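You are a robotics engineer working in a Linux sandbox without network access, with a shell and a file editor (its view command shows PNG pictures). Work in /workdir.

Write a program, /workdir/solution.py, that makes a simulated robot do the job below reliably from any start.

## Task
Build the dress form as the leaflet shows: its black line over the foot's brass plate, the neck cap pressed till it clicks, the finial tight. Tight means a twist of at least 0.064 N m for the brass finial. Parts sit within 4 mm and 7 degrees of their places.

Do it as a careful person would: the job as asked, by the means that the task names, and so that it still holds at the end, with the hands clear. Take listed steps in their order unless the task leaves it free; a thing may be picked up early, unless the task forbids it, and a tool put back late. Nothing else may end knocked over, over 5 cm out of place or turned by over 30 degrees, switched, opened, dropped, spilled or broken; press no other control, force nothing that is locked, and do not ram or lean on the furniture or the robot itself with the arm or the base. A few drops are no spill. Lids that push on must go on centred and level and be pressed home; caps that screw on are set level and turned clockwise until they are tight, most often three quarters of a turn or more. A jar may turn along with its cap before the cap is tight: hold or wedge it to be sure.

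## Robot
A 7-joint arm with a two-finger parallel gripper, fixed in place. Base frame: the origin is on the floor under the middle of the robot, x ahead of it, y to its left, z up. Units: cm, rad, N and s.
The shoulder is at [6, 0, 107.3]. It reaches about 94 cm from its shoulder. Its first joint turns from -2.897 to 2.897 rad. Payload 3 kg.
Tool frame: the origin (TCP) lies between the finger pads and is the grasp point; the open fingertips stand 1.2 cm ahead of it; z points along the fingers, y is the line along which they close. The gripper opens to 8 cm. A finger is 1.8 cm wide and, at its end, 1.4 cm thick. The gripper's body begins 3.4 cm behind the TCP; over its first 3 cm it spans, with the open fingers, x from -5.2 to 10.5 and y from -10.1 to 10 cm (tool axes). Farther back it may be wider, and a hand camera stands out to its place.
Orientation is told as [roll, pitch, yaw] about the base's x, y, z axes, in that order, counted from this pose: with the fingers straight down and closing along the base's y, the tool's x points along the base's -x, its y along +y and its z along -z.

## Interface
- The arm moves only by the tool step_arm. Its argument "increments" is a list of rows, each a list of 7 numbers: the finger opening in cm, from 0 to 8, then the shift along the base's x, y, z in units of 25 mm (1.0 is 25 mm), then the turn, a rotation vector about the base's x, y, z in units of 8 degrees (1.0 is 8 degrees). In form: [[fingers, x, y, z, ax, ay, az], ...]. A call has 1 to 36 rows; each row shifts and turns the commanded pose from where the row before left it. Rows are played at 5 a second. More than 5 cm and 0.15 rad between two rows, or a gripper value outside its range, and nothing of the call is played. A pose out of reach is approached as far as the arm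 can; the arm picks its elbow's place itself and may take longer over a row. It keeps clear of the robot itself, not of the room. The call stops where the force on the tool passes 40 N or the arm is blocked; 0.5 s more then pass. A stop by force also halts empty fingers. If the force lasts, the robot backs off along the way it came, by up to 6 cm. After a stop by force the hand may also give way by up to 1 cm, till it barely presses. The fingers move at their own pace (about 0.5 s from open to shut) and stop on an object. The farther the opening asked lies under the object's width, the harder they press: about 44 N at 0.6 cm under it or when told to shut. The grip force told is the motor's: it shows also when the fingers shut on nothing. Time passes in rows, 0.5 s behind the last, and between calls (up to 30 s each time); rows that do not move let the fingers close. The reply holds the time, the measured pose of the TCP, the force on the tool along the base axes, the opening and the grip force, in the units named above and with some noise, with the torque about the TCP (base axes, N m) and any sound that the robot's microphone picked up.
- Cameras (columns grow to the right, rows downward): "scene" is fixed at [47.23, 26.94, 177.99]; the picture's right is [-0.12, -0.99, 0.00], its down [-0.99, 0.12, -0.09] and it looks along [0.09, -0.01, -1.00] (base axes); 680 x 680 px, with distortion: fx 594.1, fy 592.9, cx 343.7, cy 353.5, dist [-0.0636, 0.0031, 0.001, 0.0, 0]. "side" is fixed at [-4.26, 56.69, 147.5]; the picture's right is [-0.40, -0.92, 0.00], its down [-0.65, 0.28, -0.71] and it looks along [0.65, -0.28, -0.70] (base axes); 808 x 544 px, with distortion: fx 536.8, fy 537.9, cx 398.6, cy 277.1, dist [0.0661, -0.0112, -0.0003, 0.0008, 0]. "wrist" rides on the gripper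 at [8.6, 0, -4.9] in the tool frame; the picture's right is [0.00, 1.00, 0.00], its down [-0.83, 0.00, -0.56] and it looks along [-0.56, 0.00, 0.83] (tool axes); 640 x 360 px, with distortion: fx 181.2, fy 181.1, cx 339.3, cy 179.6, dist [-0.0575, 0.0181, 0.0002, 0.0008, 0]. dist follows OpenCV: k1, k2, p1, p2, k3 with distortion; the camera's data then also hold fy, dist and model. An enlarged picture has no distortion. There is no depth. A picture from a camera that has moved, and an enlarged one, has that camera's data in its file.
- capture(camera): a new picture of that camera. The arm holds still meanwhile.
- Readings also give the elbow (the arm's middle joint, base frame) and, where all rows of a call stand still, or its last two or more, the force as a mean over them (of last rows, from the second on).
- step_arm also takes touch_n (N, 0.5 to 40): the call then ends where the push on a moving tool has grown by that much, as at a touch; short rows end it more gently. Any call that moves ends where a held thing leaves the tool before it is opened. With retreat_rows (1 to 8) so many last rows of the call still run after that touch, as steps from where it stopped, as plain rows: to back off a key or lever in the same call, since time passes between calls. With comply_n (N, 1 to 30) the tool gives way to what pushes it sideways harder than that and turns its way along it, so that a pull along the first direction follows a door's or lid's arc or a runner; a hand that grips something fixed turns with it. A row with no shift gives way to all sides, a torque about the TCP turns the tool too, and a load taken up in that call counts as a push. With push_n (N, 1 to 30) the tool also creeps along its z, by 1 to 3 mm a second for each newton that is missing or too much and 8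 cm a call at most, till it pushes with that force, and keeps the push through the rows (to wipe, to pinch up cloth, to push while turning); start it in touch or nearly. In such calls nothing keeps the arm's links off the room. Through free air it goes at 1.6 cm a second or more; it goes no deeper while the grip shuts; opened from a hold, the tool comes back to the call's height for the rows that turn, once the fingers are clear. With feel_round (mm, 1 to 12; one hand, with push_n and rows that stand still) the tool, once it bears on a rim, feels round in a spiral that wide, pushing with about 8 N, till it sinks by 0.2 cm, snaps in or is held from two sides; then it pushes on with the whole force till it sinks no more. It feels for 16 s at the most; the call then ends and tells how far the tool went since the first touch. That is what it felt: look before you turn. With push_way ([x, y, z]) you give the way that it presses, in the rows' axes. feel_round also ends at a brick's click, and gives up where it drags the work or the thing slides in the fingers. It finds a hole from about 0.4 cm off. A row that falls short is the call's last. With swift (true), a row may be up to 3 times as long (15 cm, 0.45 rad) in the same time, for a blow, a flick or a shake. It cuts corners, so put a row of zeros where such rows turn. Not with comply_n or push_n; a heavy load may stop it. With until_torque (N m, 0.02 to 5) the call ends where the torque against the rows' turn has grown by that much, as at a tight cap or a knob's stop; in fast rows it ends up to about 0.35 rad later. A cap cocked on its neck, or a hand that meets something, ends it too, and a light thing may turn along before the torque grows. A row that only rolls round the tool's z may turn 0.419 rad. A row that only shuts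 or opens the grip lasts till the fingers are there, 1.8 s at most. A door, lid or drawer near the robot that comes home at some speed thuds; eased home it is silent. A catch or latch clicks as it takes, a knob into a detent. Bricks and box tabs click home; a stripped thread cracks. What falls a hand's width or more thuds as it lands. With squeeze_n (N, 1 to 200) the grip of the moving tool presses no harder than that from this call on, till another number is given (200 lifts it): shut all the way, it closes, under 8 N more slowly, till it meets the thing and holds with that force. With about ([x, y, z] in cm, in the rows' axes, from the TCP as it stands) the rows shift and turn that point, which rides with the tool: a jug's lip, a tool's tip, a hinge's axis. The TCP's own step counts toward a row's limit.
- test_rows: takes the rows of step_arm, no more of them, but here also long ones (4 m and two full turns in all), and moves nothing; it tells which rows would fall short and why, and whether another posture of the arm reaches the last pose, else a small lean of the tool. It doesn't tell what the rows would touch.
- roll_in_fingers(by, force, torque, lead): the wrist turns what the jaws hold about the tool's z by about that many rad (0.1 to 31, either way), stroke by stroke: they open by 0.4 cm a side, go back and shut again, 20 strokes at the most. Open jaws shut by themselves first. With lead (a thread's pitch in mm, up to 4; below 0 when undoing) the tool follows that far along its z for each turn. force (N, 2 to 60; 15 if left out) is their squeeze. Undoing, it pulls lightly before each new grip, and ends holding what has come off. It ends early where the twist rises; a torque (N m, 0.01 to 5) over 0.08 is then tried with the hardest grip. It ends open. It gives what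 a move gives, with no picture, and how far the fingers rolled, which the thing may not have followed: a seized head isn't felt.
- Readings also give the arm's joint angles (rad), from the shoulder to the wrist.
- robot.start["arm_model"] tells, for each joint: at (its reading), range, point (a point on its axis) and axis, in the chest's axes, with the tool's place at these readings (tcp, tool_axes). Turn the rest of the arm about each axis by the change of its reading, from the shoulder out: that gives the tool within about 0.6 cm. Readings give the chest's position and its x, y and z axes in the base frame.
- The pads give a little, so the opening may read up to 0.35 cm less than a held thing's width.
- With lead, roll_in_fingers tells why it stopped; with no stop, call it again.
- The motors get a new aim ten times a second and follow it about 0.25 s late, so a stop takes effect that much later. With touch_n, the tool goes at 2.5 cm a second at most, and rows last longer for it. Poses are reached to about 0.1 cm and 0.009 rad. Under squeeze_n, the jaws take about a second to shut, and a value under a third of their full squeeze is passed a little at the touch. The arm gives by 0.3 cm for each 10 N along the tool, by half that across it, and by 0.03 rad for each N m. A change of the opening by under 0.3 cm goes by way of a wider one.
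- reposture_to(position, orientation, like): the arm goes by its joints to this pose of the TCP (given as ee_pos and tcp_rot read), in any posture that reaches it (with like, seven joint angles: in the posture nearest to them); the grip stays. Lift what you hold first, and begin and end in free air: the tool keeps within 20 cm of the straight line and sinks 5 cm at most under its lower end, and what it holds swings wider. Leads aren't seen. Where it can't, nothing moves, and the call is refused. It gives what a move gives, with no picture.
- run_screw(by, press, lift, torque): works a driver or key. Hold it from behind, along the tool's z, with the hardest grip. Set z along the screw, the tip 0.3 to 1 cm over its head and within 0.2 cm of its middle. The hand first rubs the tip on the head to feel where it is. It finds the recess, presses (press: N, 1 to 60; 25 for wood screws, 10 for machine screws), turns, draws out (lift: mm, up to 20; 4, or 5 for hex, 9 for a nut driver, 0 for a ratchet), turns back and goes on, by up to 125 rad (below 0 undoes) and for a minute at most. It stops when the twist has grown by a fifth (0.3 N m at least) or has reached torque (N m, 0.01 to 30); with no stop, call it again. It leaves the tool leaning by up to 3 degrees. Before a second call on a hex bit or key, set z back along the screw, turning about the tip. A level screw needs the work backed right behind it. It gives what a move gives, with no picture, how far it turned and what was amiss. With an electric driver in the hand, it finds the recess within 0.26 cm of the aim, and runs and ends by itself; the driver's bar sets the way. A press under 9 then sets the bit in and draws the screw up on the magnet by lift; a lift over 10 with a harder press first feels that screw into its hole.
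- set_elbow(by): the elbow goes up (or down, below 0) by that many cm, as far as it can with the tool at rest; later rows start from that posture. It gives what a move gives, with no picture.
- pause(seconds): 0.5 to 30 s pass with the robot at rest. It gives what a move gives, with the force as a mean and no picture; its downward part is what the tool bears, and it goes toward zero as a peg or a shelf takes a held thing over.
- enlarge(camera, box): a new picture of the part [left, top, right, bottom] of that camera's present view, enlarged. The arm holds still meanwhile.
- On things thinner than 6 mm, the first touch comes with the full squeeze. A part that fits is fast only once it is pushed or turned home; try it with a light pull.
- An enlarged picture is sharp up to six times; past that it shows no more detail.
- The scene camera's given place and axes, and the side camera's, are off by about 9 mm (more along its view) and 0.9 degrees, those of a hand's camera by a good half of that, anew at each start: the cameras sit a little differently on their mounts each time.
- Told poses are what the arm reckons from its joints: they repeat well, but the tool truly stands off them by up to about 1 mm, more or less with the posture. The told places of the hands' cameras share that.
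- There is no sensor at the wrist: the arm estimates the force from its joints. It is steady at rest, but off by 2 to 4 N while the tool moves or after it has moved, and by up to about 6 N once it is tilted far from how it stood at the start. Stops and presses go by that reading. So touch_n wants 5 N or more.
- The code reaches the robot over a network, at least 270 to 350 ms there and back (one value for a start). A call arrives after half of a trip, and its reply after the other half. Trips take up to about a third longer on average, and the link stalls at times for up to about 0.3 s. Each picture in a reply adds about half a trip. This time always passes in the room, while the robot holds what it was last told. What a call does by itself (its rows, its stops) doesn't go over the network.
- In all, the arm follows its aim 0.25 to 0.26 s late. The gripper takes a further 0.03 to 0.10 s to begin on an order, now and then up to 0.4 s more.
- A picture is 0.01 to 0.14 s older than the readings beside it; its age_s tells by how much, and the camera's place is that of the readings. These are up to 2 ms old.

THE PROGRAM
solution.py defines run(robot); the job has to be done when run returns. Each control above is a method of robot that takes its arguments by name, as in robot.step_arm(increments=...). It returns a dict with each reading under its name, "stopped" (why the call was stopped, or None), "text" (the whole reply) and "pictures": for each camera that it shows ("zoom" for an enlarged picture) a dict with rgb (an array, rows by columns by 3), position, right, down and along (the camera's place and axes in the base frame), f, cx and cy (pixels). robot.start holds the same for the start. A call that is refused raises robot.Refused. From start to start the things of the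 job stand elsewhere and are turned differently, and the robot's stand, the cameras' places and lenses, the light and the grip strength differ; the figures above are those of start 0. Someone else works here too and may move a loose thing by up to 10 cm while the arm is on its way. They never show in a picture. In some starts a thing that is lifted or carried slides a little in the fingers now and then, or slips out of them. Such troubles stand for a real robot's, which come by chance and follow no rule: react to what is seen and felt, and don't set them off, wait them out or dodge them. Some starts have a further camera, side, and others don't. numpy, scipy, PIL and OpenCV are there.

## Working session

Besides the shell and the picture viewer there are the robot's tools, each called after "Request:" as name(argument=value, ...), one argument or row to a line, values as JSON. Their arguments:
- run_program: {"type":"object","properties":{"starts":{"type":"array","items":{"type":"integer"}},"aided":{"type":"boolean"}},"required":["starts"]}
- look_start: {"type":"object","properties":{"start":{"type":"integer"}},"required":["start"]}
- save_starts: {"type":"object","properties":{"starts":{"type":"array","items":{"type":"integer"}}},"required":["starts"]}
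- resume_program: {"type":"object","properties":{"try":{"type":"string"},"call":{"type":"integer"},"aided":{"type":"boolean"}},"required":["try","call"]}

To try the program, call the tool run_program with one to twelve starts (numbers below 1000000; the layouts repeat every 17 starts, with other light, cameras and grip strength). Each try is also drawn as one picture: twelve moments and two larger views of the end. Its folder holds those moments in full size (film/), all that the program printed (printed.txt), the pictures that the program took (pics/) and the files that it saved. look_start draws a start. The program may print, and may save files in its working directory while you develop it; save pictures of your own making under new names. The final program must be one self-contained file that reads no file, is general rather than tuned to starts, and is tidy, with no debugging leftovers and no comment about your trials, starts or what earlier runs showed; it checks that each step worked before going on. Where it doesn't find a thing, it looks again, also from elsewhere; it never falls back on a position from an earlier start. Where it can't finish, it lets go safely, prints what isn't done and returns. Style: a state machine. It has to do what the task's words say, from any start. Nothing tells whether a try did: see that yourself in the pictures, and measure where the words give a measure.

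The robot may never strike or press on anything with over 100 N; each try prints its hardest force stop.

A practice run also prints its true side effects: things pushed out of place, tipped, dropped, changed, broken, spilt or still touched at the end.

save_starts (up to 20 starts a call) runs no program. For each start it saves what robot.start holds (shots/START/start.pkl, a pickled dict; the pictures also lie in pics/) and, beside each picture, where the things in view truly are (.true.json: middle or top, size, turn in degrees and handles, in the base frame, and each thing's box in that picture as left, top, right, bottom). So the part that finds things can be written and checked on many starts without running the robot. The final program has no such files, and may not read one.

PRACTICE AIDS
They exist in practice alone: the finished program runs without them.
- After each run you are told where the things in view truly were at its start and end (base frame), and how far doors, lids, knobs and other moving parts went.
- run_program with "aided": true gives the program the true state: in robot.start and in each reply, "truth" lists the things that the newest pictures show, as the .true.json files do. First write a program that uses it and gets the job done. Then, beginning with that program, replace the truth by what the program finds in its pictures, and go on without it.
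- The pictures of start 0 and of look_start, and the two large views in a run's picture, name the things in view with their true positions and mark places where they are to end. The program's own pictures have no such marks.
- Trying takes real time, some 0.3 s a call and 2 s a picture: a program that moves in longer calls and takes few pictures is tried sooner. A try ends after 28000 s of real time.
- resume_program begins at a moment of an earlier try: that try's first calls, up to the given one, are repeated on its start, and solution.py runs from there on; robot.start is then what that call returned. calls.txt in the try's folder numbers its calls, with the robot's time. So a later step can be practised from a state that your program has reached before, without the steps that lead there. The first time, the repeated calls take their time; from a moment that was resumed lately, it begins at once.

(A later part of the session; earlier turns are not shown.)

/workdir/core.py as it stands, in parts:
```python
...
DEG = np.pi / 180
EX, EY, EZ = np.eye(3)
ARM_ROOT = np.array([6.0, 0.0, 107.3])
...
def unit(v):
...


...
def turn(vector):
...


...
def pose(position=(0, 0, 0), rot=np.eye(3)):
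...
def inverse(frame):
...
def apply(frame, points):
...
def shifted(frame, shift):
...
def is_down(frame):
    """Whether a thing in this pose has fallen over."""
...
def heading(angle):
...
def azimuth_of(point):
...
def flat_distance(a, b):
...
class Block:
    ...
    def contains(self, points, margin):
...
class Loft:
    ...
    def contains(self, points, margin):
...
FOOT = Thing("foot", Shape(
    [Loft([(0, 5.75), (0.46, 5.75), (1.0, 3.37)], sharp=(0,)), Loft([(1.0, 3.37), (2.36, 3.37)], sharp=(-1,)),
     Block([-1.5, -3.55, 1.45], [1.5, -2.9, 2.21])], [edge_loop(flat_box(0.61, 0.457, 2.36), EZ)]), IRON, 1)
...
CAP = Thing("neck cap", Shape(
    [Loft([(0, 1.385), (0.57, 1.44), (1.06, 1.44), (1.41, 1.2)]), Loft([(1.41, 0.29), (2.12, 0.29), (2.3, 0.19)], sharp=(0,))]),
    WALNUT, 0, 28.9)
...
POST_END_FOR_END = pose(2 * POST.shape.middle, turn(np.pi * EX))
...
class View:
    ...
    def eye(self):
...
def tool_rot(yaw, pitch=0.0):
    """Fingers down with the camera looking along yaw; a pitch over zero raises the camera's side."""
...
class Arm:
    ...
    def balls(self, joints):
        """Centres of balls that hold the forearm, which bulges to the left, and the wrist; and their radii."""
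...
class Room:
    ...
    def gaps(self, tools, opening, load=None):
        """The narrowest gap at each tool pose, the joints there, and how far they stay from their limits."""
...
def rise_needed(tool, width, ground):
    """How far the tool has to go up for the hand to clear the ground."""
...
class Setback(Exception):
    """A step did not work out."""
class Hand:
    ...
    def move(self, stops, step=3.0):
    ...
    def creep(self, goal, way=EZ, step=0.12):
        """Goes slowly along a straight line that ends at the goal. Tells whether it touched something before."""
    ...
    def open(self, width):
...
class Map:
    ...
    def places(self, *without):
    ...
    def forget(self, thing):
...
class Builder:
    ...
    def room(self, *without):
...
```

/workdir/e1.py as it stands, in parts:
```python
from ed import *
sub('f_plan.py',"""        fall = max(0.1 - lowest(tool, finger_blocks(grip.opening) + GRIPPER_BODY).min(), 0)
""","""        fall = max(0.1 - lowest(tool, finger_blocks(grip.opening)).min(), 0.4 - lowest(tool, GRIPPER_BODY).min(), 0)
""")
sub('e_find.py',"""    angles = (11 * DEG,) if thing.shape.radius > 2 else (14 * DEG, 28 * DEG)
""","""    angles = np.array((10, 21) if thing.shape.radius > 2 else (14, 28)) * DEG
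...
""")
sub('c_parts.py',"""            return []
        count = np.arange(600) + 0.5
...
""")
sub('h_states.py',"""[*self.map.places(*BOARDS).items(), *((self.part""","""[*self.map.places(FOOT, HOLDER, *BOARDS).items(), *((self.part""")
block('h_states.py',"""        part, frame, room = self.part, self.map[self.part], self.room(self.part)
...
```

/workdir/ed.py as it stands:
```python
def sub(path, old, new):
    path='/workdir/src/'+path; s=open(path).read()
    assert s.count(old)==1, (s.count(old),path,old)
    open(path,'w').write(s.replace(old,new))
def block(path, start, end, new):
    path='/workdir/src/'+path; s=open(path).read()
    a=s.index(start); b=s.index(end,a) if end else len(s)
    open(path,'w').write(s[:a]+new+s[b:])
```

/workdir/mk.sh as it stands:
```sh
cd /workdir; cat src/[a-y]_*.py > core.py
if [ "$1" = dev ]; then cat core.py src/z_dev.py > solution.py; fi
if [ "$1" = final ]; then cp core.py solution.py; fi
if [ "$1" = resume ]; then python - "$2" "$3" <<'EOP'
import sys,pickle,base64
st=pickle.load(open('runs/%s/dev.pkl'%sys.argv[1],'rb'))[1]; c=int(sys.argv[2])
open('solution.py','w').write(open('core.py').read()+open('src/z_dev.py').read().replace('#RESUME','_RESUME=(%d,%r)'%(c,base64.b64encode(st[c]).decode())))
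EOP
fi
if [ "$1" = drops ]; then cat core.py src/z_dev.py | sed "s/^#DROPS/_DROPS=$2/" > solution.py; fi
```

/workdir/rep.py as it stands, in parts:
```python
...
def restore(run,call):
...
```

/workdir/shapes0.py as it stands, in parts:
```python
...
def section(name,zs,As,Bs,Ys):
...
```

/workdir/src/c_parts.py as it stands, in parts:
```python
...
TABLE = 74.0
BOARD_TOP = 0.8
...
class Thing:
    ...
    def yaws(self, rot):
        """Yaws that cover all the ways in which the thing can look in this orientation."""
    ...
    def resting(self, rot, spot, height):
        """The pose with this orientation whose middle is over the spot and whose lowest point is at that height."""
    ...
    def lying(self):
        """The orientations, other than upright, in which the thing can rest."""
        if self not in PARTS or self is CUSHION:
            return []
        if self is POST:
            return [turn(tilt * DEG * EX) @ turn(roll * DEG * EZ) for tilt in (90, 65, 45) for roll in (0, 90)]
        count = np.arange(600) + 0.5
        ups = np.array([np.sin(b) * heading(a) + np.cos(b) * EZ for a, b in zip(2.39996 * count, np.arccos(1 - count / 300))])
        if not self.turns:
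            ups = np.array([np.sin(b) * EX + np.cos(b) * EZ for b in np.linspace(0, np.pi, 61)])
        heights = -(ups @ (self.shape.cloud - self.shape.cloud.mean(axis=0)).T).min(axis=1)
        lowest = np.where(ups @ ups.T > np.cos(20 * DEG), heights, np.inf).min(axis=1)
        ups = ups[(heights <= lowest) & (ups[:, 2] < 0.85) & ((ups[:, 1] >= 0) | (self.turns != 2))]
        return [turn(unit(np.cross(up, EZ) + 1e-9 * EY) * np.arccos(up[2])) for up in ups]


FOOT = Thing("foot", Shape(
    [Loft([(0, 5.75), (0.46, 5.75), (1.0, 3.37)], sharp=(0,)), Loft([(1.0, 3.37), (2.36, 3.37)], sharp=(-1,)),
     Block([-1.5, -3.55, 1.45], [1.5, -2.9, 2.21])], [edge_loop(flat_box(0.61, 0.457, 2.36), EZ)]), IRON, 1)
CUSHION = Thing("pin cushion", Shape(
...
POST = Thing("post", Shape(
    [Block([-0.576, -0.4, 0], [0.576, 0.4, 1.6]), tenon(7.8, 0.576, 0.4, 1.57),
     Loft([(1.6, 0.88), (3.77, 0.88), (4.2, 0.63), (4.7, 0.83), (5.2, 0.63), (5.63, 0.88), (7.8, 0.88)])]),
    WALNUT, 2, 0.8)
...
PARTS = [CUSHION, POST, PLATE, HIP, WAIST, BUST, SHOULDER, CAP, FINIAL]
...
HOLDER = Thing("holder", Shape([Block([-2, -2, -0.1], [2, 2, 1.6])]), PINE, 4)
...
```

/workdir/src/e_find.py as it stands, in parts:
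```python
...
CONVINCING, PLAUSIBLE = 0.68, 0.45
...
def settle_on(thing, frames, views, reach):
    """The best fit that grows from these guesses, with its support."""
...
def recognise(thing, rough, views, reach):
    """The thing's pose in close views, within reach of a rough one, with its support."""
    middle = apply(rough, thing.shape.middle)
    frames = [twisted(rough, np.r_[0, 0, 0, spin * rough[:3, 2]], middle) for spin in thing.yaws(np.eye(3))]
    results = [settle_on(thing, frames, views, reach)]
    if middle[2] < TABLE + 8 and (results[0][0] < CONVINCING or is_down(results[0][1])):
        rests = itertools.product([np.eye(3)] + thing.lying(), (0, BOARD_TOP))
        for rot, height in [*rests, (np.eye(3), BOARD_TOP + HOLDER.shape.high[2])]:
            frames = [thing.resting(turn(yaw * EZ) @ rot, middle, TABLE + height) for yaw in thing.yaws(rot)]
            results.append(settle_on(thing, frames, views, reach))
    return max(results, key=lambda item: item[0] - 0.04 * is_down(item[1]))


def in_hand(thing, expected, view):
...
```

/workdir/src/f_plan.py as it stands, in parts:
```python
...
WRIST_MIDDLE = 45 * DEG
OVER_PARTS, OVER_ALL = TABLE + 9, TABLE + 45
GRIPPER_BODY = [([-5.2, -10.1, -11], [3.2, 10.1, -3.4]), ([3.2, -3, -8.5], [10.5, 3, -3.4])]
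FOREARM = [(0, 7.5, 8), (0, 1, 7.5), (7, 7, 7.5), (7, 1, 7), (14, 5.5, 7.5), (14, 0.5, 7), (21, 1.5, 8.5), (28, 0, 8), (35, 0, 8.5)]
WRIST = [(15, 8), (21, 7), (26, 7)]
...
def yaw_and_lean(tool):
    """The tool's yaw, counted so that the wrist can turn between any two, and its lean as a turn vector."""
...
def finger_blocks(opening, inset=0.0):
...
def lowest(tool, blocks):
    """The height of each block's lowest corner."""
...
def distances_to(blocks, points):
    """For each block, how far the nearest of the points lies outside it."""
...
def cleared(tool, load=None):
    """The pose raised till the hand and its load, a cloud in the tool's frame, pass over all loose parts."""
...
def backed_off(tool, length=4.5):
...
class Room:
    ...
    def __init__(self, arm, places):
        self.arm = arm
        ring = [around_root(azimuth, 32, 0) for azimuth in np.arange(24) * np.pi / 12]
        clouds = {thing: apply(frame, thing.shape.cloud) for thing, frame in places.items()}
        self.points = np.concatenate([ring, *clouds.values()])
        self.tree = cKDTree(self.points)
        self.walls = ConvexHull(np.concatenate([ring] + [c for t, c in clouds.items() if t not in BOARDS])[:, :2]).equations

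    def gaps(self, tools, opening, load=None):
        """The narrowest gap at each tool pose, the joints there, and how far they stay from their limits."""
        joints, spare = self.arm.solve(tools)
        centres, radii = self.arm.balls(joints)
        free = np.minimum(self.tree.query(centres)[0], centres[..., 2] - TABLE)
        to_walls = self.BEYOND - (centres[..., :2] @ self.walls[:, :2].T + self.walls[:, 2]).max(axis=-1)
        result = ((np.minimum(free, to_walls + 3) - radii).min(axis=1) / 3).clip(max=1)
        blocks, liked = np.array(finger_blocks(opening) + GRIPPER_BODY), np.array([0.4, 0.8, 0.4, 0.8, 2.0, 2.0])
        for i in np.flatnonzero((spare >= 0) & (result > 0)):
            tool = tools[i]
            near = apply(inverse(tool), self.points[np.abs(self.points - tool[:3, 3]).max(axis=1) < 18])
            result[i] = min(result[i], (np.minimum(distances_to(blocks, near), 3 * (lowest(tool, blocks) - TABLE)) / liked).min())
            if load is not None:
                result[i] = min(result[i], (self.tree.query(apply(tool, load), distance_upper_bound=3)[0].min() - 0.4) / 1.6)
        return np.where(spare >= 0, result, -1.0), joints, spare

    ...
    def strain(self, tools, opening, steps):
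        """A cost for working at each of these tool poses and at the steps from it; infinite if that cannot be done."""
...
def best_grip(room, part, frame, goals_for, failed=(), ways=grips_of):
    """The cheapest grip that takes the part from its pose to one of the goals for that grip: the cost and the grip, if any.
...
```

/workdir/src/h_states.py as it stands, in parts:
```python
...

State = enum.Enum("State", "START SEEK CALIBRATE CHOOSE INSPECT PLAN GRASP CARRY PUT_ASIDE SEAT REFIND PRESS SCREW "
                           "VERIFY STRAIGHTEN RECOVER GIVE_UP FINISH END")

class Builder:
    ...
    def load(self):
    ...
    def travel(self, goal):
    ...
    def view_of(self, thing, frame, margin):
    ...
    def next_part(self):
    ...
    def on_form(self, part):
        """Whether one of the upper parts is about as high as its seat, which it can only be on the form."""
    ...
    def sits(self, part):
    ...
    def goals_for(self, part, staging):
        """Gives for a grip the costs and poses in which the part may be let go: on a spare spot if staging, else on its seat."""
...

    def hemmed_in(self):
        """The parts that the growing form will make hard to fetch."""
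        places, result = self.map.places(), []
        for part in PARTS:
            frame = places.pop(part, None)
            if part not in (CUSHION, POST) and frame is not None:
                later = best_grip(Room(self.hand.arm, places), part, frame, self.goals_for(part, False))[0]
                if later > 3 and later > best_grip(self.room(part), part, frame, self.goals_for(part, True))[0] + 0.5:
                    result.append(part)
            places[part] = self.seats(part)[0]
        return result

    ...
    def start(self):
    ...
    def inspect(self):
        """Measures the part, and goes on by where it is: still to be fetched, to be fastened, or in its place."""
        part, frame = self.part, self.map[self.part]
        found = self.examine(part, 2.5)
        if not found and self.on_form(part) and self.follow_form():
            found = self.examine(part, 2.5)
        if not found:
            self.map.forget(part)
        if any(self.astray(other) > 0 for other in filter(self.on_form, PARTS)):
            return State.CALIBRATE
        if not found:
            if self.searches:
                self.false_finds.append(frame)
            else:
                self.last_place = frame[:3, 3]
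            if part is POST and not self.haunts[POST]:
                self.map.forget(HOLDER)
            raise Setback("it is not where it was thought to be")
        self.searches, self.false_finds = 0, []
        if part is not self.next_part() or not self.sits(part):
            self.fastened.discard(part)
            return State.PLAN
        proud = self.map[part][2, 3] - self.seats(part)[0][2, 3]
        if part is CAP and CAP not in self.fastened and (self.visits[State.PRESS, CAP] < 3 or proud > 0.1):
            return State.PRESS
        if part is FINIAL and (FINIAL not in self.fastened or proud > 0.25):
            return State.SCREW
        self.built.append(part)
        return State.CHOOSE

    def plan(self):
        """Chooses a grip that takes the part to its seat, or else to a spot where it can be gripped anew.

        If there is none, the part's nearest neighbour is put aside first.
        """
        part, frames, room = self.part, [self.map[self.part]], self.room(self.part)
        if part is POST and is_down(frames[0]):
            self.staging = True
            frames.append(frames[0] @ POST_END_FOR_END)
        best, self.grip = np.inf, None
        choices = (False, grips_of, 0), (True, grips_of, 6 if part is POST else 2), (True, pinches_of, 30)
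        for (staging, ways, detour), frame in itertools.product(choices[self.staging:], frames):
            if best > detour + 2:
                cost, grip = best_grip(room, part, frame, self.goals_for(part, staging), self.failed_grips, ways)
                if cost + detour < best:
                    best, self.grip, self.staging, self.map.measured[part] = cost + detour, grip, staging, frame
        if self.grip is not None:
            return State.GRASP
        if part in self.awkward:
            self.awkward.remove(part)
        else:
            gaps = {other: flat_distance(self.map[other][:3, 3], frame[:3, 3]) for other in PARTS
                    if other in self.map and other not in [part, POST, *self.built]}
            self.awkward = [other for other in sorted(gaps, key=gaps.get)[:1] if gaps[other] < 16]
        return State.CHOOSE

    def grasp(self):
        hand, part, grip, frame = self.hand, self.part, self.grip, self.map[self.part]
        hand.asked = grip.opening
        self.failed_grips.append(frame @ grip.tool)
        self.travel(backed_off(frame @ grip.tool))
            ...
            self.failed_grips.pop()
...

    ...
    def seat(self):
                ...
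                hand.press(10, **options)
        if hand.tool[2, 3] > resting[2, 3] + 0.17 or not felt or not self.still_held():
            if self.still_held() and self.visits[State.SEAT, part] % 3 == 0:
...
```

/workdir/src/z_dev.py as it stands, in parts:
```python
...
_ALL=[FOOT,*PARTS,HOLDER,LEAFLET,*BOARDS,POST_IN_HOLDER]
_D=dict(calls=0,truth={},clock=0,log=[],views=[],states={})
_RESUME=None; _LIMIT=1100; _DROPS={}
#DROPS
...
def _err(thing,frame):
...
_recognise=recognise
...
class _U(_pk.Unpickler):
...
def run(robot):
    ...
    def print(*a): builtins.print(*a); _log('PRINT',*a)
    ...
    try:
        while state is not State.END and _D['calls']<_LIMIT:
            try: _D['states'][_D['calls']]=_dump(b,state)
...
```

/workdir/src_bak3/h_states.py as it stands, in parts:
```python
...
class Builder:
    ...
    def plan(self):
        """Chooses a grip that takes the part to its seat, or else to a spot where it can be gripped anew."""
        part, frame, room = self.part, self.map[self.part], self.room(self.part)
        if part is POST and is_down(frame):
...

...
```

```bash
cd /workdir && cat > t32.py <<'EOF'
from rep import *
import sys
np.set_printoptions(precision=2,suppress=True,linewidth=200)
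b,name,qs=restore(sys.argv[1],int(sys.argv[2])); p=b.part; fr=b.map[p]; room=b.room(p)
cloud=apply(fr,p.shape.cloud); print(cloud.mean(axis=0), b.map[FOOT][:3,3], fr[:3,2], azimuth_of(fr[:3,3])/DEG)
for pitch in range(-60,61,12):
    row=[]
    for yaw in range(0,360,15):
        t=pose(cloud.mean(axis=0),tool_rot(yaw*DEG,pitch*DEG)); t=shifted(t,rise_needed(t,3,74)*EZ)
        g,j,s=room.gaps([t],float(sys.argv[3]))
        row.append(' -- ' if s[0]<0.12 else '%4.1f'%g[0])
    print('%4d'%pitch,''.join(row))
EOF
python t32.py 026_start172 657 3.8; python t32.py 026_start173 292 3; grep -A30 "FORCED DROP" runs/026_start191/log.txt | grep "located\|recognise oval" | head -8
```

```text
[53.39 22.2  75.33] [49.68 27.81 73.98] [ 0.29  0.6  -0.74] 24.787629935786065
 -60  --  --  --  0.0 0.0 0.0 0.0 0.0 0.0 0.0 0.0 0.0 0.0 0.0-0.7-0.6-0.6 --  --  --  --  --  --  -- 
 -48  --  --  --  0.0 0.0 0.0 0.0 0.0 0.0 0.0 0.0 0.0 0.0-0.5-1.0-1.0-1.5 --  --  --  --  --  --  -- 
 -36  --  --  -- -0.9-0.7-0.3-0.2-0.1-0.2-0.3-0.5-1.0-1.5-1.9-2.2-2.0-2.2 --  --  --  --  --  --  -- 
 -24  -- -1.2-0.8-2.3-2.5-2.3-2.1-2.0-1.9-2.0-2.1-2.4-2.5-2.4-2.5-2.6-2.4 --  --  --  --  --  --  -- 
 -12 -1.7-1.4-1.1-1.3-2.1-2.5-2.5-2.4-2.4-2.3-2.3-2.3-2.4-2.4-2.5-2.5 --  --  --  --  -- -2.2-2.3-2.0
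   0 -1.4-1.4-1.4-1.4-1.4-1.4-1.4-1.4-1.4-1.4-1.4-1.4-1.4-1.4-1.4-1.4 --  --  -- -1.4-1.4-1.4-1.4-1.4
  12 -2.4-2.4-2.5-2.5-2.2-2.0-2.3-2.2-2.3-2.2-2.3-2.0-1.7-1.4-1.1 --  -- -2.5-2.5-2.4-2.4-2.3-2.3-2.3
  24 -2.4-2.4-2.5-2.6-2.4-2.3-2.6-2.4-2.6-2.6-2.6-2.2-1.7-1.2-0.8 --  -- -2.3-2.1-2.0-1.9-2.0-2.2-2.4
  36 -1.6-2.0-2.3-2.0-2.3-2.4-2.4-2.5-2.5-2.5-2.5-2.1-1.5 --  --  --  -- -0.4-0.4-0.4-0.4-0.5-0.7-1.1
  48 -0.5-1.3-1.8-1.7-1.9-1.7-1.9-2.2-2.3-2.4-2.1-1.7-1.1 --  --  --  --  0.0 0.0 0.0 0.0 0.0 0.0 0.0
  60  0.0-0.8-1.6-1.5-1.5-1.0-1.3-1.6-1.7-1.7-1.6-1.2-0.6 --  --  --  --  0.0 0.0 0.0 0.0 0.0 0.0 0.0
[43.81 25.06 76.86] [52.16 20.23 74.02] [ 0.75 -0.66 -0.02] 36.82727348923429
 -60  --  --  --  --  0.0 0.0 0.0-0.5-1.4-2.2-2.3-2.1-1.3-0.6 0.0 0.0 0.0 0.0 --  --  --  --  --  -- 
 -48  --  --  --  --  0.0 0.0-0.0-0.8-1.6-2.2-2.6-2.1-1.6-0.9-0.2 0.0 0.0 0.0 --  --  --  --  --  -- 
 -36  --  --  --  --  0.0 0.0-0.5-1.1-1.8-2.2-2.5-2.2-1.9-1.3-0.7-0.1 0.0 0.0 --  --  --  --  --  -- 
 -24  --  0.0 --  0.0 0.0-0.3-0.8-1.2-1.6-1.9-1.9-1.9-1.7-1.4-0.9-0.5-0.0 0.0 --  --  --  --  --  -- 
 -12  0.1 0.0 0.0-0.0-0.2-0.5-0.7-0.9-1.1-1.2-1.3-1.2-1.1-1.0-0.8-0.5-0.3 --  --  --  --  --  0.5 0.5
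   0 -0.4-0.4-0.4-0.4-0.4-0.4-0.4-0.4-0.4-0.4-0.4-0.4-0.4-0.4-0.4-0.4 --  --  -- -0.4-0.4-0.4-0.4-0.4
  12 -1.1-1.0-0.8-0.5-0.3-0.1 0.0 0.1 0.0 0.0 0.0 0.0 0.0 0.0 0.0-0.0 --  -- -0.7-0.9-1.1-1.2-1.3-1.2
  24 -1.7-1.4-0.9-0.5-0.0 0.0 0.0 0.1 0.0 0.0 0.0 0.0 0.0 0.0 --  0.0 --  -- -0.8-1.2-1.6-1.9-1.9-1.9
  36 -2.1-1.4-0.8-0.2 0.0 0.0 0.3 0.1 0.0 0.0 0.0 0.0 0.0 0.0 --  --  --  -- -0.5-1.2-1.9-2.4-2.5-2.4
  48 -1.9-1.2-0.5 0.0 0.0 0.0 0.0 0.1 0.1 0.1 0.0 0.0 0.0 0.1 --  --  --  -- -0.2-1.0-1.8-2.6-2.2-2.5
  60 -1.5-0.8-0.0-0.3-0.1 0.0 0.0 0.0 0.0 0.0 0.0 0.0 0.0 0.0 --  --  --  --  0.0-0.6-1.6-2.5-2.3-2.4
   located oval plate [ 5.27 57.63 74.5 ] tilt 20 err [ 0.33 -0.03 -3.24] yaw 5.7 tilt 20.4/46
   recognise oval plate 0.39 [0.39] moved [-2.7  -1.29  3.33] err [-3.61 -0.02 -2.54] yaw 74.6 tilt 151.1/46 cpu 1.3
   recognise oval plate 0.46 [0.59 0.33] moved [-0.09  0.89  2.21] err [-2.14  1.24 -3.49] yaw -25.5 tilt 139.4/46 cpu 1.5
   recognise oval plate 0.38 [0.32 0.59 0.24] moved [ 0.   -0.06  0.17] err [-2.12  1.25 -3.35] yaw -37.8 tilt 141.6/46 cpu 2.3
   located oval plate
   recognise oval plate 0.26 [0.26] moved [-0.18 -3.06  3.23] err [-10.27  -5.87  -2.94] yaw -46.1 tilt 139.9/46 cpu 1.1
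   recognise oval plate 0.22 [0.22 0.22] moved [-1.37 -1.93  2.92] err [-11.55  -4.43  -3.3 ] yaw -25.1 tilt 143.0/46 cpu 1.6
   located oval plate
```

```bash
cd /workdir && cat > e2.py <<'EOF'
from ed import *
sub('f_plan.py',"""OVER_PARTS, OVER_ALL = TABLE + 9, TABLE + 45
""","""OVER_PARTS, OVER_ALL = TABLE + 9, TABLE + 45
SWEEP = 7.0
""")
sub('f_plan.py',"""        self.arm = arm
        ring =""","""        self.arm, self.places = arm, places
        ring =""")
sub('f_plan.py',"""    def gaps(self, tools, opening, load=None):""","""    def overlaps(self, points):
        return any(solid.contains(apply(inverse(frame), points), 0.25).any()
                   for thing, frame in self.places.items() for solid in thing.shape.solids)

    def gaps(self, tools, opening, load=None):""")
s=open('src/f_plan.py').read()
s+='''

def sweeps_of(cloud, way):
    """Tool poses just behind a part from which the shut fingers would push it along this way, the lowest first."""
    fingers = finger_blocks(0)
    for height, pitch, yaw in itertools.product((0.2, 1.0, 2.6), (0, 24, 48, -24), range(0, 360, 30)):
        tool = pose(cloud.mean(axis=0) - 20 * way, tool_rot(yaw * DEG, pitch * DEG))
        tool = shifted(tool, (cloud[:, 2].min() + height - lowest(tool, fingers).min()) * EZ)
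        for _ in range(12):
            tool = shifted(tool, (distances_to(fingers, apply(inverse(tool), cloud)).min() - 0.6) * way)
        met = apply(inverse(shifted(tool, 1.2 * way)), cloud)
        if distances_to(fingers[::2], met).min() == 0 and distances_to(GRIPPER_BODY, met).min() > 0.2:
            yield tool


def best_sweep(room, cloud):
    """The way in which to push a part out into the open, and the tool pose from which to do it; or None."""
    def crowding(way):
        middle = cloud.mean(axis=0) + SWEEP * way
        free = min(room.tree.query(cloud + SWEEP * way)[0].min(), 3) + room.tree.query(middle + 14 * EZ)[0]
        return max(abs(flat_distance(middle, ARM_ROOT) - 62) - 12, 0) - free

    for way in sorted(map(heading, np.arange(16) * np.pi / 8), key=crowding):
        lengths = np.linspace(0, SWEEP, 6)
        tools = [] if any(room.overlaps(cloud + length * way) for length in lengths[1:]) else list(sweeps_of(cloud, way))
        if tools:
            costs = np.linspace(0, 3, len(tools)) + room.strain(tools, 0, lambda tool: [
                step for along in (shifted(tool, length * way) for length in lengths)
                for step in (along, backed_off(along), cleared(backed_off(along)))])
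            if costs.min() < np.inf:
                return way, tools[costs.argmin()]
    return None
'''
open('src/f_plan.py','w').write(s)
sub('h_states.py',"INSPECT PLAN GRASP CARRY PUT_ASIDE SEAT REFIND PRESS SCREW \"\n                           \"VERIFY","INSPECT PLAN FREE GRASP CARRY PUT_ASIDE SEAT REFIND PRESS \"\n                           \"SCREW VERIFY")
block('h_states.py','''        """Chooses a grip that takes the part to its seat, or else''','''        part, frames, room =''','''        """Chooses a grip that takes the part to its seat, or else to a spot where it can be gripped anew."""
''')
block('h_states.py','''        if part in self.awkward:
            self.awkward.remove(part)''','''    def grasp(self):''','''        if part not in self.awkward:
            return State.FREE
        self.awkward.remove(part)
        return State.CHOOSE

    def free(self):
        """Pushes a part that cannot be gripped out into the open; or else has its nearest neighbour put aside."""
        part, frame = self.part, self.map[self.part]
        sweep = best_sweep(self.room(part), apply(frame, part.shape.cloud)) if is_down(frame) or part is not POST else None
        if sweep is None:
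            gaps = {other: flat_distance(self.map[other][:3, 3], frame[:3, 3]) for other in PARTS
                    if other in self.map and other not in [part, POST, *self.built]}
            self.awkward = [other for other in sorted(gaps, key=gaps.get)[:1] if gaps[other] < 16]
            return State.CHOOSE
        (way, start), self.hand.asked = sweep, 0.0
        self.travel(backed_off(start))
        if self.hand.creep(start, -start[:3, 2], 0.25):
            raise Setback("the fingers met something")
        self.hand.creep(shifted(start, SWEEP * way), -way, 0.35)
        self.map.measured[part] = shifted(frame, (self.hand.tool - start)[:3, 3] - 0.6 * way)
        self.hand.move([shifted(self.hand.tool, -0.6 * way), backed_off(shifted(self.hand.tool, -0.6 * way))], 1.5)
        return State.CHOOSE

''')
sub('h_states.py',"""        if hand.tool[2, 3] > resting[2, 3] + 0.17 or not felt""","""        if hand.tool[2, 3] > resting[2, 3] + 0.45 or not felt""")
sub('c_parts.py',"""            return [turn(tilt * DEG * EX) @ turn(roll * DEG * EZ) for tilt in (90, 65, 45) for roll in (0, 90)]
""","""            return [turn(tilt * DEG * EX) @ turn(roll * DEG * EZ) for tilt in (90, 65, 45) for roll in (0, 90)]
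""")
sub('c_parts.py',"""        return [turn(unit(np.cross(up, EZ) + 1e-9 * EY) * np.arccos(up[2])) for up in ups]
""","""        return [turn(unit(np.cross(up, EZ) + 1e-9 * EY) * np.arccos(up[2])) for up in ups]

    def propped(self):
        \"\"\"Orientations halfway to lying, as against another thing.\"\"\"
        return [turn(45 * DEG * heading(way * DEG)) for way in range(0, 360 // (self.turns or 8), 45)] if self in PARTS else []
""")
block('e_find.py','''    results = [settle_on(thing, frames, views, reach)]
''','''    return max(results, key=lambda item: item[0] - 0.04 * is_down(item[1]))''','''    results = [settle_on(thing, frames, views, reach)]
    usual = itertools.product([np.eye(3)] + thing.lying(), (0, BOARD_TOP))
    rare = [(np.eye(3), BOARD_TOP + HOLDER.shape.high[2])] + [(rot, BOARD_TOP / 2) for rot in thing.propped()]
    for rests, doubt in ((usual, is_down(results[0][1])), (rare, False)):
        if middle[2] < TABLE + 8 and (doubt or max(score for score, _ in results) < CONVINCING):
            for rot, height in rests:
                frames = [thing.resting(turn(yaw * EZ) @ rot, middle, TABLE + height) for yaw in thing.yaws(rot)]
                results.append(settle_on(thing, frames, views, reach))
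''')
sub('z_dev.py',"while state is not State.END and _D['calls']<_LIMIT:","while state is not State.END and _D['calls']<_LIMIT and _tm.time()-t0<2700:")
EOF
python e2.py && sh mk.sh dev && cat > t33.py <<'EOF'
from rep import *
import sys,time
np.set_printoptions(precision=2,suppress=True,linewidth=200)
for run,c in (("026_start173",292),("026_start186",159),("026_start172",657)):
    b,name,qs=restore(run,c); p=b.part; fr=b.map[p]; room=b.room(p)
    t0=time.time(); r=best_sweep(room,apply(fr,p.shape.cloud)); print(run,p.name,'%.1f s'%(time.time()-t0))
    if r:
        way,t=r; y,l=yaw_and_lean(t); print('  way',way,'start',t[:3,3],'z',t[:3,2],'y',t[:3,1],'part',apply(fr,p.shape.middle))
        b.map.measured[p]=shifted(fr,(SWEEP-.6)*way); print('  then',b.plan(),b.grip and (b.grip.pitch/DEG,b.grip.cost,b.grip.pinch))
EOF
python t33.py; cat > t30.py <<'EOF'
from vw import *
import time
for run,calls,th in (('026_start191',(0,999),3),('025_start173',(292,312),5),('025_start180',(331,352),5),('025_start172',(147,200),2)):
    V=pickle.load(open('runs/%s/dev.pkl'%run,'rb'))[0]
    vs=[v for v in V if v['tag']=='rec' and calls[0]<=v['call']<=calls[1] and v['thing']==th and v['truth']['tilt']+(th==5)>0.5][:2]
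    t=S._ALL[th]; tr=vs[0]['truth']; S._D['truth'][t]=tr
    rough=t.resting(np.eye(3),np.array(tr['centre'])+[0.5,-0.3,0],TABLE+0.4); views=[]
    for v in vs:
            views.append(view_of(v)); t0=time.time()
            s,f=S._recognise(t,rough,views[::-1],2.5); print(run,v['call'],t.name,'%.2f'%s,S._err(t,f),'%.1f s'%(time.time()-t0))
            if s>PLAUSIBLE: rough=f
EOF
python t30.py
```

```text
026_start173 waist section 0.9 s
  way [-0.38 -0.92  0.  ] start [46.33 31.14 78.07] z [-0.   -0.74 -0.67] y [-1.  0.  0.] part [44.26 24.66 76.87]
  then State.GRASP (np.float64(-123.5561306747522), np.float64(0.982677551789632), True)
026_start186 post 1.4 s
  way [-0.71  0.71  0.  ] start [77.22 24.7  76.27] z [ 0.  0. -1.] y [0. 1. 0.] part [75.27 26.7  74.93]
  then State.GRASP (np.float64(-78.0), np.float64(5.467997903664486), False)
026_start172 neck cap 3.2 s
026_start191 163 oval plate 0.81 err [ 0.04  0.13 -0.05] yaw 1.5 tilt 46.5/46 1.3 s
026_start191 169 oval plate 0.85 err [-0.11  0.07  0.05] yaw 4.6 tilt 46.1/46 0.9 s
025_start173 299 waist section 0.59 err [-0.1  -0.02 -0.06] yaw 179.6 tilt 22.3/22 5.1 s
025_start173 302 waist section 0.76 err [-0.1   0.01 -0.05] yaw -1.4 tilt 22.0/22 0.3 s
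025_start180 345 waist section 0.83 err [-0.   -0.02 -0.01] yaw -0.3 tilt 0.5/0 4.6 s
025_start180 349 waist section 0.79 err [ 0.07 -0.04 -0.08] yaw -0.0 tilt 0.3/0 0.3 s
025_start172 147 post 0.82 err [-0.14  0.07  0.12] yaw -4.0 tilt 49.6/50 3.2 s
025_start172 158 post 0.75 err [ 0.08  0.09 -0.03] yaw -0.3 tilt 50.4/50 4.9 s
```

```bash
cd /workdir && cat > t34.py <<'EOF'
from rep import *
import sys,time
np.set_printoptions(precision=2,suppress=True,linewidth=200)
b,name,qs=restore("026_start172",657); p=b.part; fr=b.map[p]; room=b.room(p); cloud=apply(fr,p.shape.cloud)
for a in np.arange(16)*22.5:
    way=heading(a*DEG); bl=any(room.overlaps(cloud+l*way) for l in np.linspace(0,7,6)[1:])
    if bl: print(a,'blocked'); continue
    rows=[]
    for t in sweeps_of(cloud,way):
        T=[t,shifted(t,3.5*way),shifted(t,7*way),backed_off(t),cleared(backed_off(t))]
        g,j,s=room.gaps(T,0); c,r=room.arm.balls(j)
        rows.append((g.min()+.01*g.mean(),t[:3,3],t[:3,2],g,s.min().round(2),distances_to(finger_blocks(0)+GRIPPER_BODY,apply(inverse(t),room.points)),(room.tree.query(c[0])[0]-r).min().round(1)))
    print(a,len(rows),*max(rows,key=lambda r:r[0])[1:])
EOF
python t34.py
```

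```text
0.0 76 [49.86 22.2  76.44] [ 0.    0.74 -0.67] [0.   0.   0.02 0.8  0.36] 0.6 [0.29 2.29 0.3  2.3  0.09 0.  ] 3.0
22.5 75 [49.86 20.73 75.64] [ 0.    0.74 -0.67] [0. 0. 0. 1. 1.] 0.59 [0.69 2.79 0.71 2.8  0.   0.  ] 2.9
45.0 98 [51.12 19.92 76.44] [ 0.    0.74 -0.67] [0.03 0.   0.   1.   1.  ] 0.62 [1.84 3.93 1.96 3.1  0.05 0.09] 3.7
67.5 blocked
90.0 blocked
112.5 blocked
135.0 blocked
157.5 blocked
180.0 blocked
202.5 87 [56.91 23.65 76.44] [-0.64  0.37 -0.67] [0.02 0.   0.   1.   1.  ] 0.85 [2.19 2.78 2.18 3.36 0.05 0.22] 3.7
225.0 95 [55.43 24.23 78.04] [-0.64  0.37 -0.67] [0.   0.   0.31 1.   0.85] 0.92 [2.27 4.3  2.31 4.27 1.65 0.  ] 3.2
247.5 101 [53.97 23.57 78.04] [ 0.    0.74 -0.67] [0.   0.05 0.82 0.49 0.05] 0.7 [1.19 2.55 1.91 3.64 1.16 0.  ] 3.0
270.0 blocked
292.5 blocked
315.0 blocked
337.5 blocked
```

```bash
cd /workdir && cat > t35.py <<'EOF'
from rep import *
import sys,time
np.set_printoptions(precision=2,suppress=True,linewidth=200)
b,name,qs=restore("026_start172",657); p=b.part; fr=b.map[p]; room=b.room(p); cloud=apply(fr,p.shape.cloud)
fingers=finger_blocks(0); R=[]
for a in (0,22.5,45,202.5,225,247.5):
    way=heading(a*DEG); rows=[]
    for pitch,yaw,roll in itertools.product((30,36,42,48,54,60),range(-120,0,15),(-20,-10,0,10,20)):
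      for h in (0.2,0.6,1.0,1.5):
        tool=pose(cloud.mean(axis=0)-20*way,tool_rot(yaw*DEG,pitch*DEG)@turn(roll*DEG*EZ))
        tool=shifted(tool,(cloud[:,2].min()+h-lowest(tool,fingers).min())*EZ)
        if lowest(tool,GRIPPER_BODY).min()<74.2: continue
        for _ in range(12): tool=shifted(tool,(distances_to(fingers,apply(inverse(tool),cloud)).min()-0.6)*way)
        g,j,s=room.gaps([shifted(tool,l*way) for l in (0,1.5,3,4.5,6)],0)
        rows.append((g.min().round(2),pitch,yaw,roll,h,g))
    for r in sorted(rows,key=lambda r:-r[0])[:3]: print(a,*r)
EOF
python t35.py
```

```text
0 0.0 42 -105 -10 1.0 [0. 0. 0. 0. 0.]
0 0.0 42 -105 -10 1.5 [0. 0. 0. 0. 0.]
0 0.0 42 -105 0 0.2 [0. 0. 0. 0. 0.]
22.5 0.0 42 -105 -10 1.0 [0. 0. 0. 0. 0.]
22.5 0.0 42 -105 -10 1.5 [0. 0. 0. 0. 0.]
22.5 0.0 42 -105 0 0.2 [0. 0. 0. 0. 0.]
45 0.0 42 -90 -10 1.0 [0. 0. 0. 0. 0.]
45 0.0 42 -90 -10 1.5 [0. 0. 0. 0. 0.]
45 0.0 42 -90 0 0.2 [0. 0. 0. 0. 0.]
202.5 -0.0 42 -105 0 1.5 [-0.  0.  0.  0.  0.]
202.5 0.0 42 -90 -10 1.0 [0. 0. 0. 0. 0.]
202.5 0.0 42 -90 -10 1.5 [0. 0. 0. 0. 0.]
225 0.0 42 -90 -10 1.5 [0. 0. 0. 0. 0.]
225 0.0 42 -90 0 1.5 [0. 0. 0. 0. 0.]
225 0.0 42 -90 10 1.0 [0. 0. 0. 0. 0.]
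247.5 0.0 42 -75 10 1.5 [0.   0.   0.   0.   0.08]
247.5 0.0 42 -60 10 1.5 [0.   0.   0.   0.   0.06]
247.5 0.0 48 -105 -10 1.5 [0.   0.   0.   0.   0.06]
```

```bash
cd /workdir && cat > e3.py <<'EOF'
from ed import *
sub('h_states.py',"INSPECT PLAN FREE GRASP CARRY PUT_ASIDE SEAT REFIND PRESS \"\n                           \"SCREW VERIFY","INSPECT PLAN SWEEP MAKE_ROOM GRASP CARRY PUT_ASIDE SEAT \"\n                           \"REFIND PRESS SCREW VERIFY")
sub('h_states.py','''    def hemmed_in(self):''','''    def grip_in(self, room):
        """The best grip on the part, if there is any; the part's pose as that grip takes it; and whether it is for staging."""
        part, frames = self.part, [self.map[self.part]]
        fallen_post = part is POST and is_down(frames[0])
        frames += [frames[0] @ POST_END_FOR_END] * fallen_post
        choices = (False, grips_of, 0), (True, grips_of, 6 if part is POST else 2), (True, pinches_of, 30)
        best, result = np.inf, (None, frames[0], self.staging)
        for (staging, ways, detour), frame in itertools.product(choices[self.staging or fallen_post:], frames):
            if best > detour + 2:
                cost, grip = best_grip(room, part, frame, self.goals_for(part, staging), self.failed_grips, ways)
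                if cost + detour < best:
                    best, result = cost + detour, (grip, frame, staging)
        return result

    def hemmed_in(self):''')
block('h_states.py','''        part, frames, room = self.part, [self.map[self.part]], self.room(self.part)''','''    def grasp(self):''','''        self.grip, self.map.measured[self.part], self.staging = self.grip_in(self.room(self.part))
        if self.grip is not None:
            return State.GRASP
        if self.part not in self.awkward:
            return State.SWEEP
        self.awkward.remove(self.part)
        return State.CHOOSE

    def sweep(self):
        """Pushes a part that cannot be gripped out into the open."""
        hand, part, frame = self.hand, self.part, self.map[self.part]
        way, start = best_sweep(self.room(part), apply(frame, part.shape.cloud))
        if way is None or self.visits[State.SWEEP, part] % 3 == 0:
            return State.MAKE_ROOM
        hand.asked = 0.0
        self.travel(backed_off(start))
        if hand.creep(start, -start[:3, 2], 0.25):
            raise Setback("the fingers met something")
        hand.creep(shifted(start, SWEEP * way), -way, 0.35)
        end = shifted(hand.tool, -0.6 * way)
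        self.map.measured[part] = shifted(frame, (end - start)[:3, 3])
        hand.move([end, backed_off(end)], 1.5)
        return State.CHOOSE

    def make_room(self):
        """Has what is in the hand's way put aside: a neighbour, or as little of the form as will do. The cap stays on its section."""
        neighbours = [[other] for other in self.map.places(self.part, POST, *self.built) if other in PARTS]
        upper_ends = [self.built[:kept:-1] for kept in range(len(self.built) - 2, self.built.index(FOOT) + 1, -1)]
        for others in neighbours + upper_ends:
            if self.grip_in(self.room(self.part, *others))[0] is not None:
                self.awkward = [*others, self.part]
                if CAP in others and CAP in self.built:
                    self.awkward.remove(CAP)
                    self.map.forget(CAP)
                self.built = [thing for thing in self.built if thing not in others]
                break
        return State.CHOOSE

''')
sub('h_states.py',"range(len(self.built) - 2, self.built.index(FOOT) + 1, -1)]","range(len(self.built) - 2, 1, -1)]")
sub('h_states.py',"        if part is not self.next_part() or not self.sits(part):","        if self.staging or part is not self.next_part() or not self.sits(part):")
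sub('f_plan.py',"""from which to do it; or None.\"\"\"""","""from which to do it; if there are any.\"\"\"""")
sub('f_plan.py',"""                return way, tools[costs.argmin()]
    return None
""","""                return way, tools[costs.argmin()]
    return None, None
""")
EOF
python e3.py && sh mk.sh dev && cat > t36.py <<'EOF'
from rep import *
import time
b,name,qs=restore("026_start172",657); print(b.plan(),b.sweep.__name__); t=time.time(); print(b.make_room(),[x.name for x in b.awkward],[x.name for x in b.built],time.time()-t)
EOF
python t36.py; sh mk.sh resume 026_start172 657
```

```text
State.SWEEP sweep
State.CHOOSE ['shoulder section', 'bust section', 'waist section', 'hip section', 'oval plate', 'neck cap'] ['foot', 'pin cushion', 'post'] 14.840863704681396
```

```bash
cd /workdir && python - <<'EOF'
from ed import *
sub('h_states.py',"if way is None or self.visits[State.SWEEP, part] % 3 == 0:","if way is None or self.on_form(part) or self.visits[State.SWEEP, part] % 3 == 0:")
EOF
sh mk.sh resume 026_start172 657
```

```text
(no output)
```

Request:
resume_program(
  try="026_start172",
  call=657,
  aided=true,
)

```text
start 172: the program ran to its end; ended at 2401 s after 446 calls; force stops 0; side effects: none; picture: runs/027_start172/film.png
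truly, at the start (base frame, cm): dress form foot middle [49.6, 27.8, 75.2], turned 24.0 degrees; pin cushion middle [39.9, 19.6, 74.9], turned -115.0 degrees; turned post middle [36.2, 38.0, 79.6], turned -41.0 degrees; oval plate middle [25.2, 57.0, 76.2], turned -79.0 degrees; hip section middle [85.4, 2.9, 78.1], turned 175.0 degrees; waist section middle [27.7, 24.8, 78.0], turned 5.0 degrees; bust section middle [72.8, -4.6, 77.9], turned 152.0 degrees; shoulder section middle [42.1, 47.5, 78.1], turned -54.0 degrees; neck cap middle [55.8, 16.4, 75.9], turned -118.0 degrees; brass finial middle [66.1, 22.0, 76.2], turned -19.0 degrees; dress form parts board middle [65.7, 6.3, 74.4], turned -50.0 degrees
truly, at the end (base frame, cm): dress form foot middle [49.6, 27.8, 75.2], turned 24.0 degrees; pin cushion middle [49.8, 27.8, 77.3], turned 76.0 degrees; turned post middle [49.6, 27.8, 79.5], turned 19.0 degrees; oval plate middle [49.7, 27.8, 84.0], turned -165.0 degrees; hip section middle [49.6, 28.0, 86.9], turned 13.0 degrees; waist section middle [49.6, 27.8, 91.6], turned 10.0 degrees; bust section middle [49.7, 27.4, 96.0], turned 7.0 degrees; shoulder section middle [49.6, 27.7, 100.4], turned 5.0 degrees; neck cap middle [49.7, 27.8, 104.2], turned -4.0 degrees; brass finial middle [49.7, 27.8, 105.8], turned -37.0 degrees; dress form leaflet middle [69.0, 44.5, 87.3], turned -48.0 degrees
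neck cap, carry: the arm was stopped: stopped in row 8: the held thing left the tool; the commanded pose is now the measured one
real 1232 s, clock 2400, calls 1103
```

```bash
cd /workdir; grep "^==\|PRINT" runs/027_start172/log.txt | grep -v "CHOOSE\|INSPECT\|PLAN\|CARRY" | cut -c1-150 | sed 's/j3 [-0-9.]* dq [0-9.]*//' | cut -c4-
```

```text
#662 t=1393 real 14 SWEEP neck cap   
#662 t=1393 real 17 MAKE_ROOM neck cap   
#667 t=1424 real 57 GRASP shoulder section staging  grip pitch 0 cost 0.0
#682 t=1452 real 92 PUT_ASIDE shoulder section staging  lean 0
#691 t=1471 real 111 GRASP bust section staging  grip pitch 0 cost 0.0
#700 t=1493 real 139 PUT_ASIDE bust section staging  lean 0
#710 t=1513 real 161 GRASP waist section staging  grip pitch -0 cost 0.0
#719 t=1532 real 187 PUT_ASIDE waist section staging  lean 0
#729 t=1553 real 209 GRASP hip section staging  grip pitch -0 cost 0.0
#740 t=1573 real 236 PUT_ASIDE hip section staging  lean 0
#749 t=1591 real 254 GRASP oval plate staging  grip pitch 0 cost 0.0
#758 t=1609 real 279 PUT_ASIDE oval plate staging  lean 0
#769 t=1629 real 313 GRASP neck cap staging  grip pitch -152 cost 0.0 PINCH
#782 t=1659 real 349 PUT_ASIDE neck cap staging  lean 114
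#792 t=1682 real 377 GRASP oval plate   grip pitch -0 cost 0.0
#803 t=1704 real 400 SEAT oval plate   
#826 t=1741 real 447 GRASP hip section   grip pitch -0 cost 0.0
#835 t=1759 real 469 SEAT hip section   
#859 t=1801 real 516 GRASP waist section   grip pitch -0 cost 0.0
#869 t=1821 real 540 SEAT waist section   
#892 t=1863 real 584 GRASP bust section   grip pitch 0 cost 0.0
#904 t=1889 real 606 SEAT bust section   
#930 t=1933 real 659 GRASP shoulder section   grip pitch 0 cost 0.0
#940 t=1953 real 683 SEAT shoulder section   
#965 t=1997 real 743 GRASP neck cap staging  grip pitch -102 cost 5.7
NT neck cap, carry: the arm was stopped: stopped in row 8: the held thing left the tool; the commanded pose is now the measured one
#976 t=2030 real 766 RECOVER neck cap staging  
#982 t=2042 real 777 SEEK neck cap   
#1012 t=2091 real 818 GRASP neck cap   grip pitch 12 cost 1.0
#1022 t=2112 real 833 SEAT neck cap   
#1038 t=2136 real 860 PRESS neck cap   
#1057 t=2172 real 903 GRASP finial   grip pitch -0 cost 0.0
#1068 t=2195 real 927 SEAT finial   
#1082 t=2215 real 954 SCREW finial   
```

```bash
cd /workdir && sed -i 's/_LIMIT=1100/_LIMIT=1500/' src/z_dev.py && sh mk.sh dev && python -c "import solution"
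```

```text
(no output)
```

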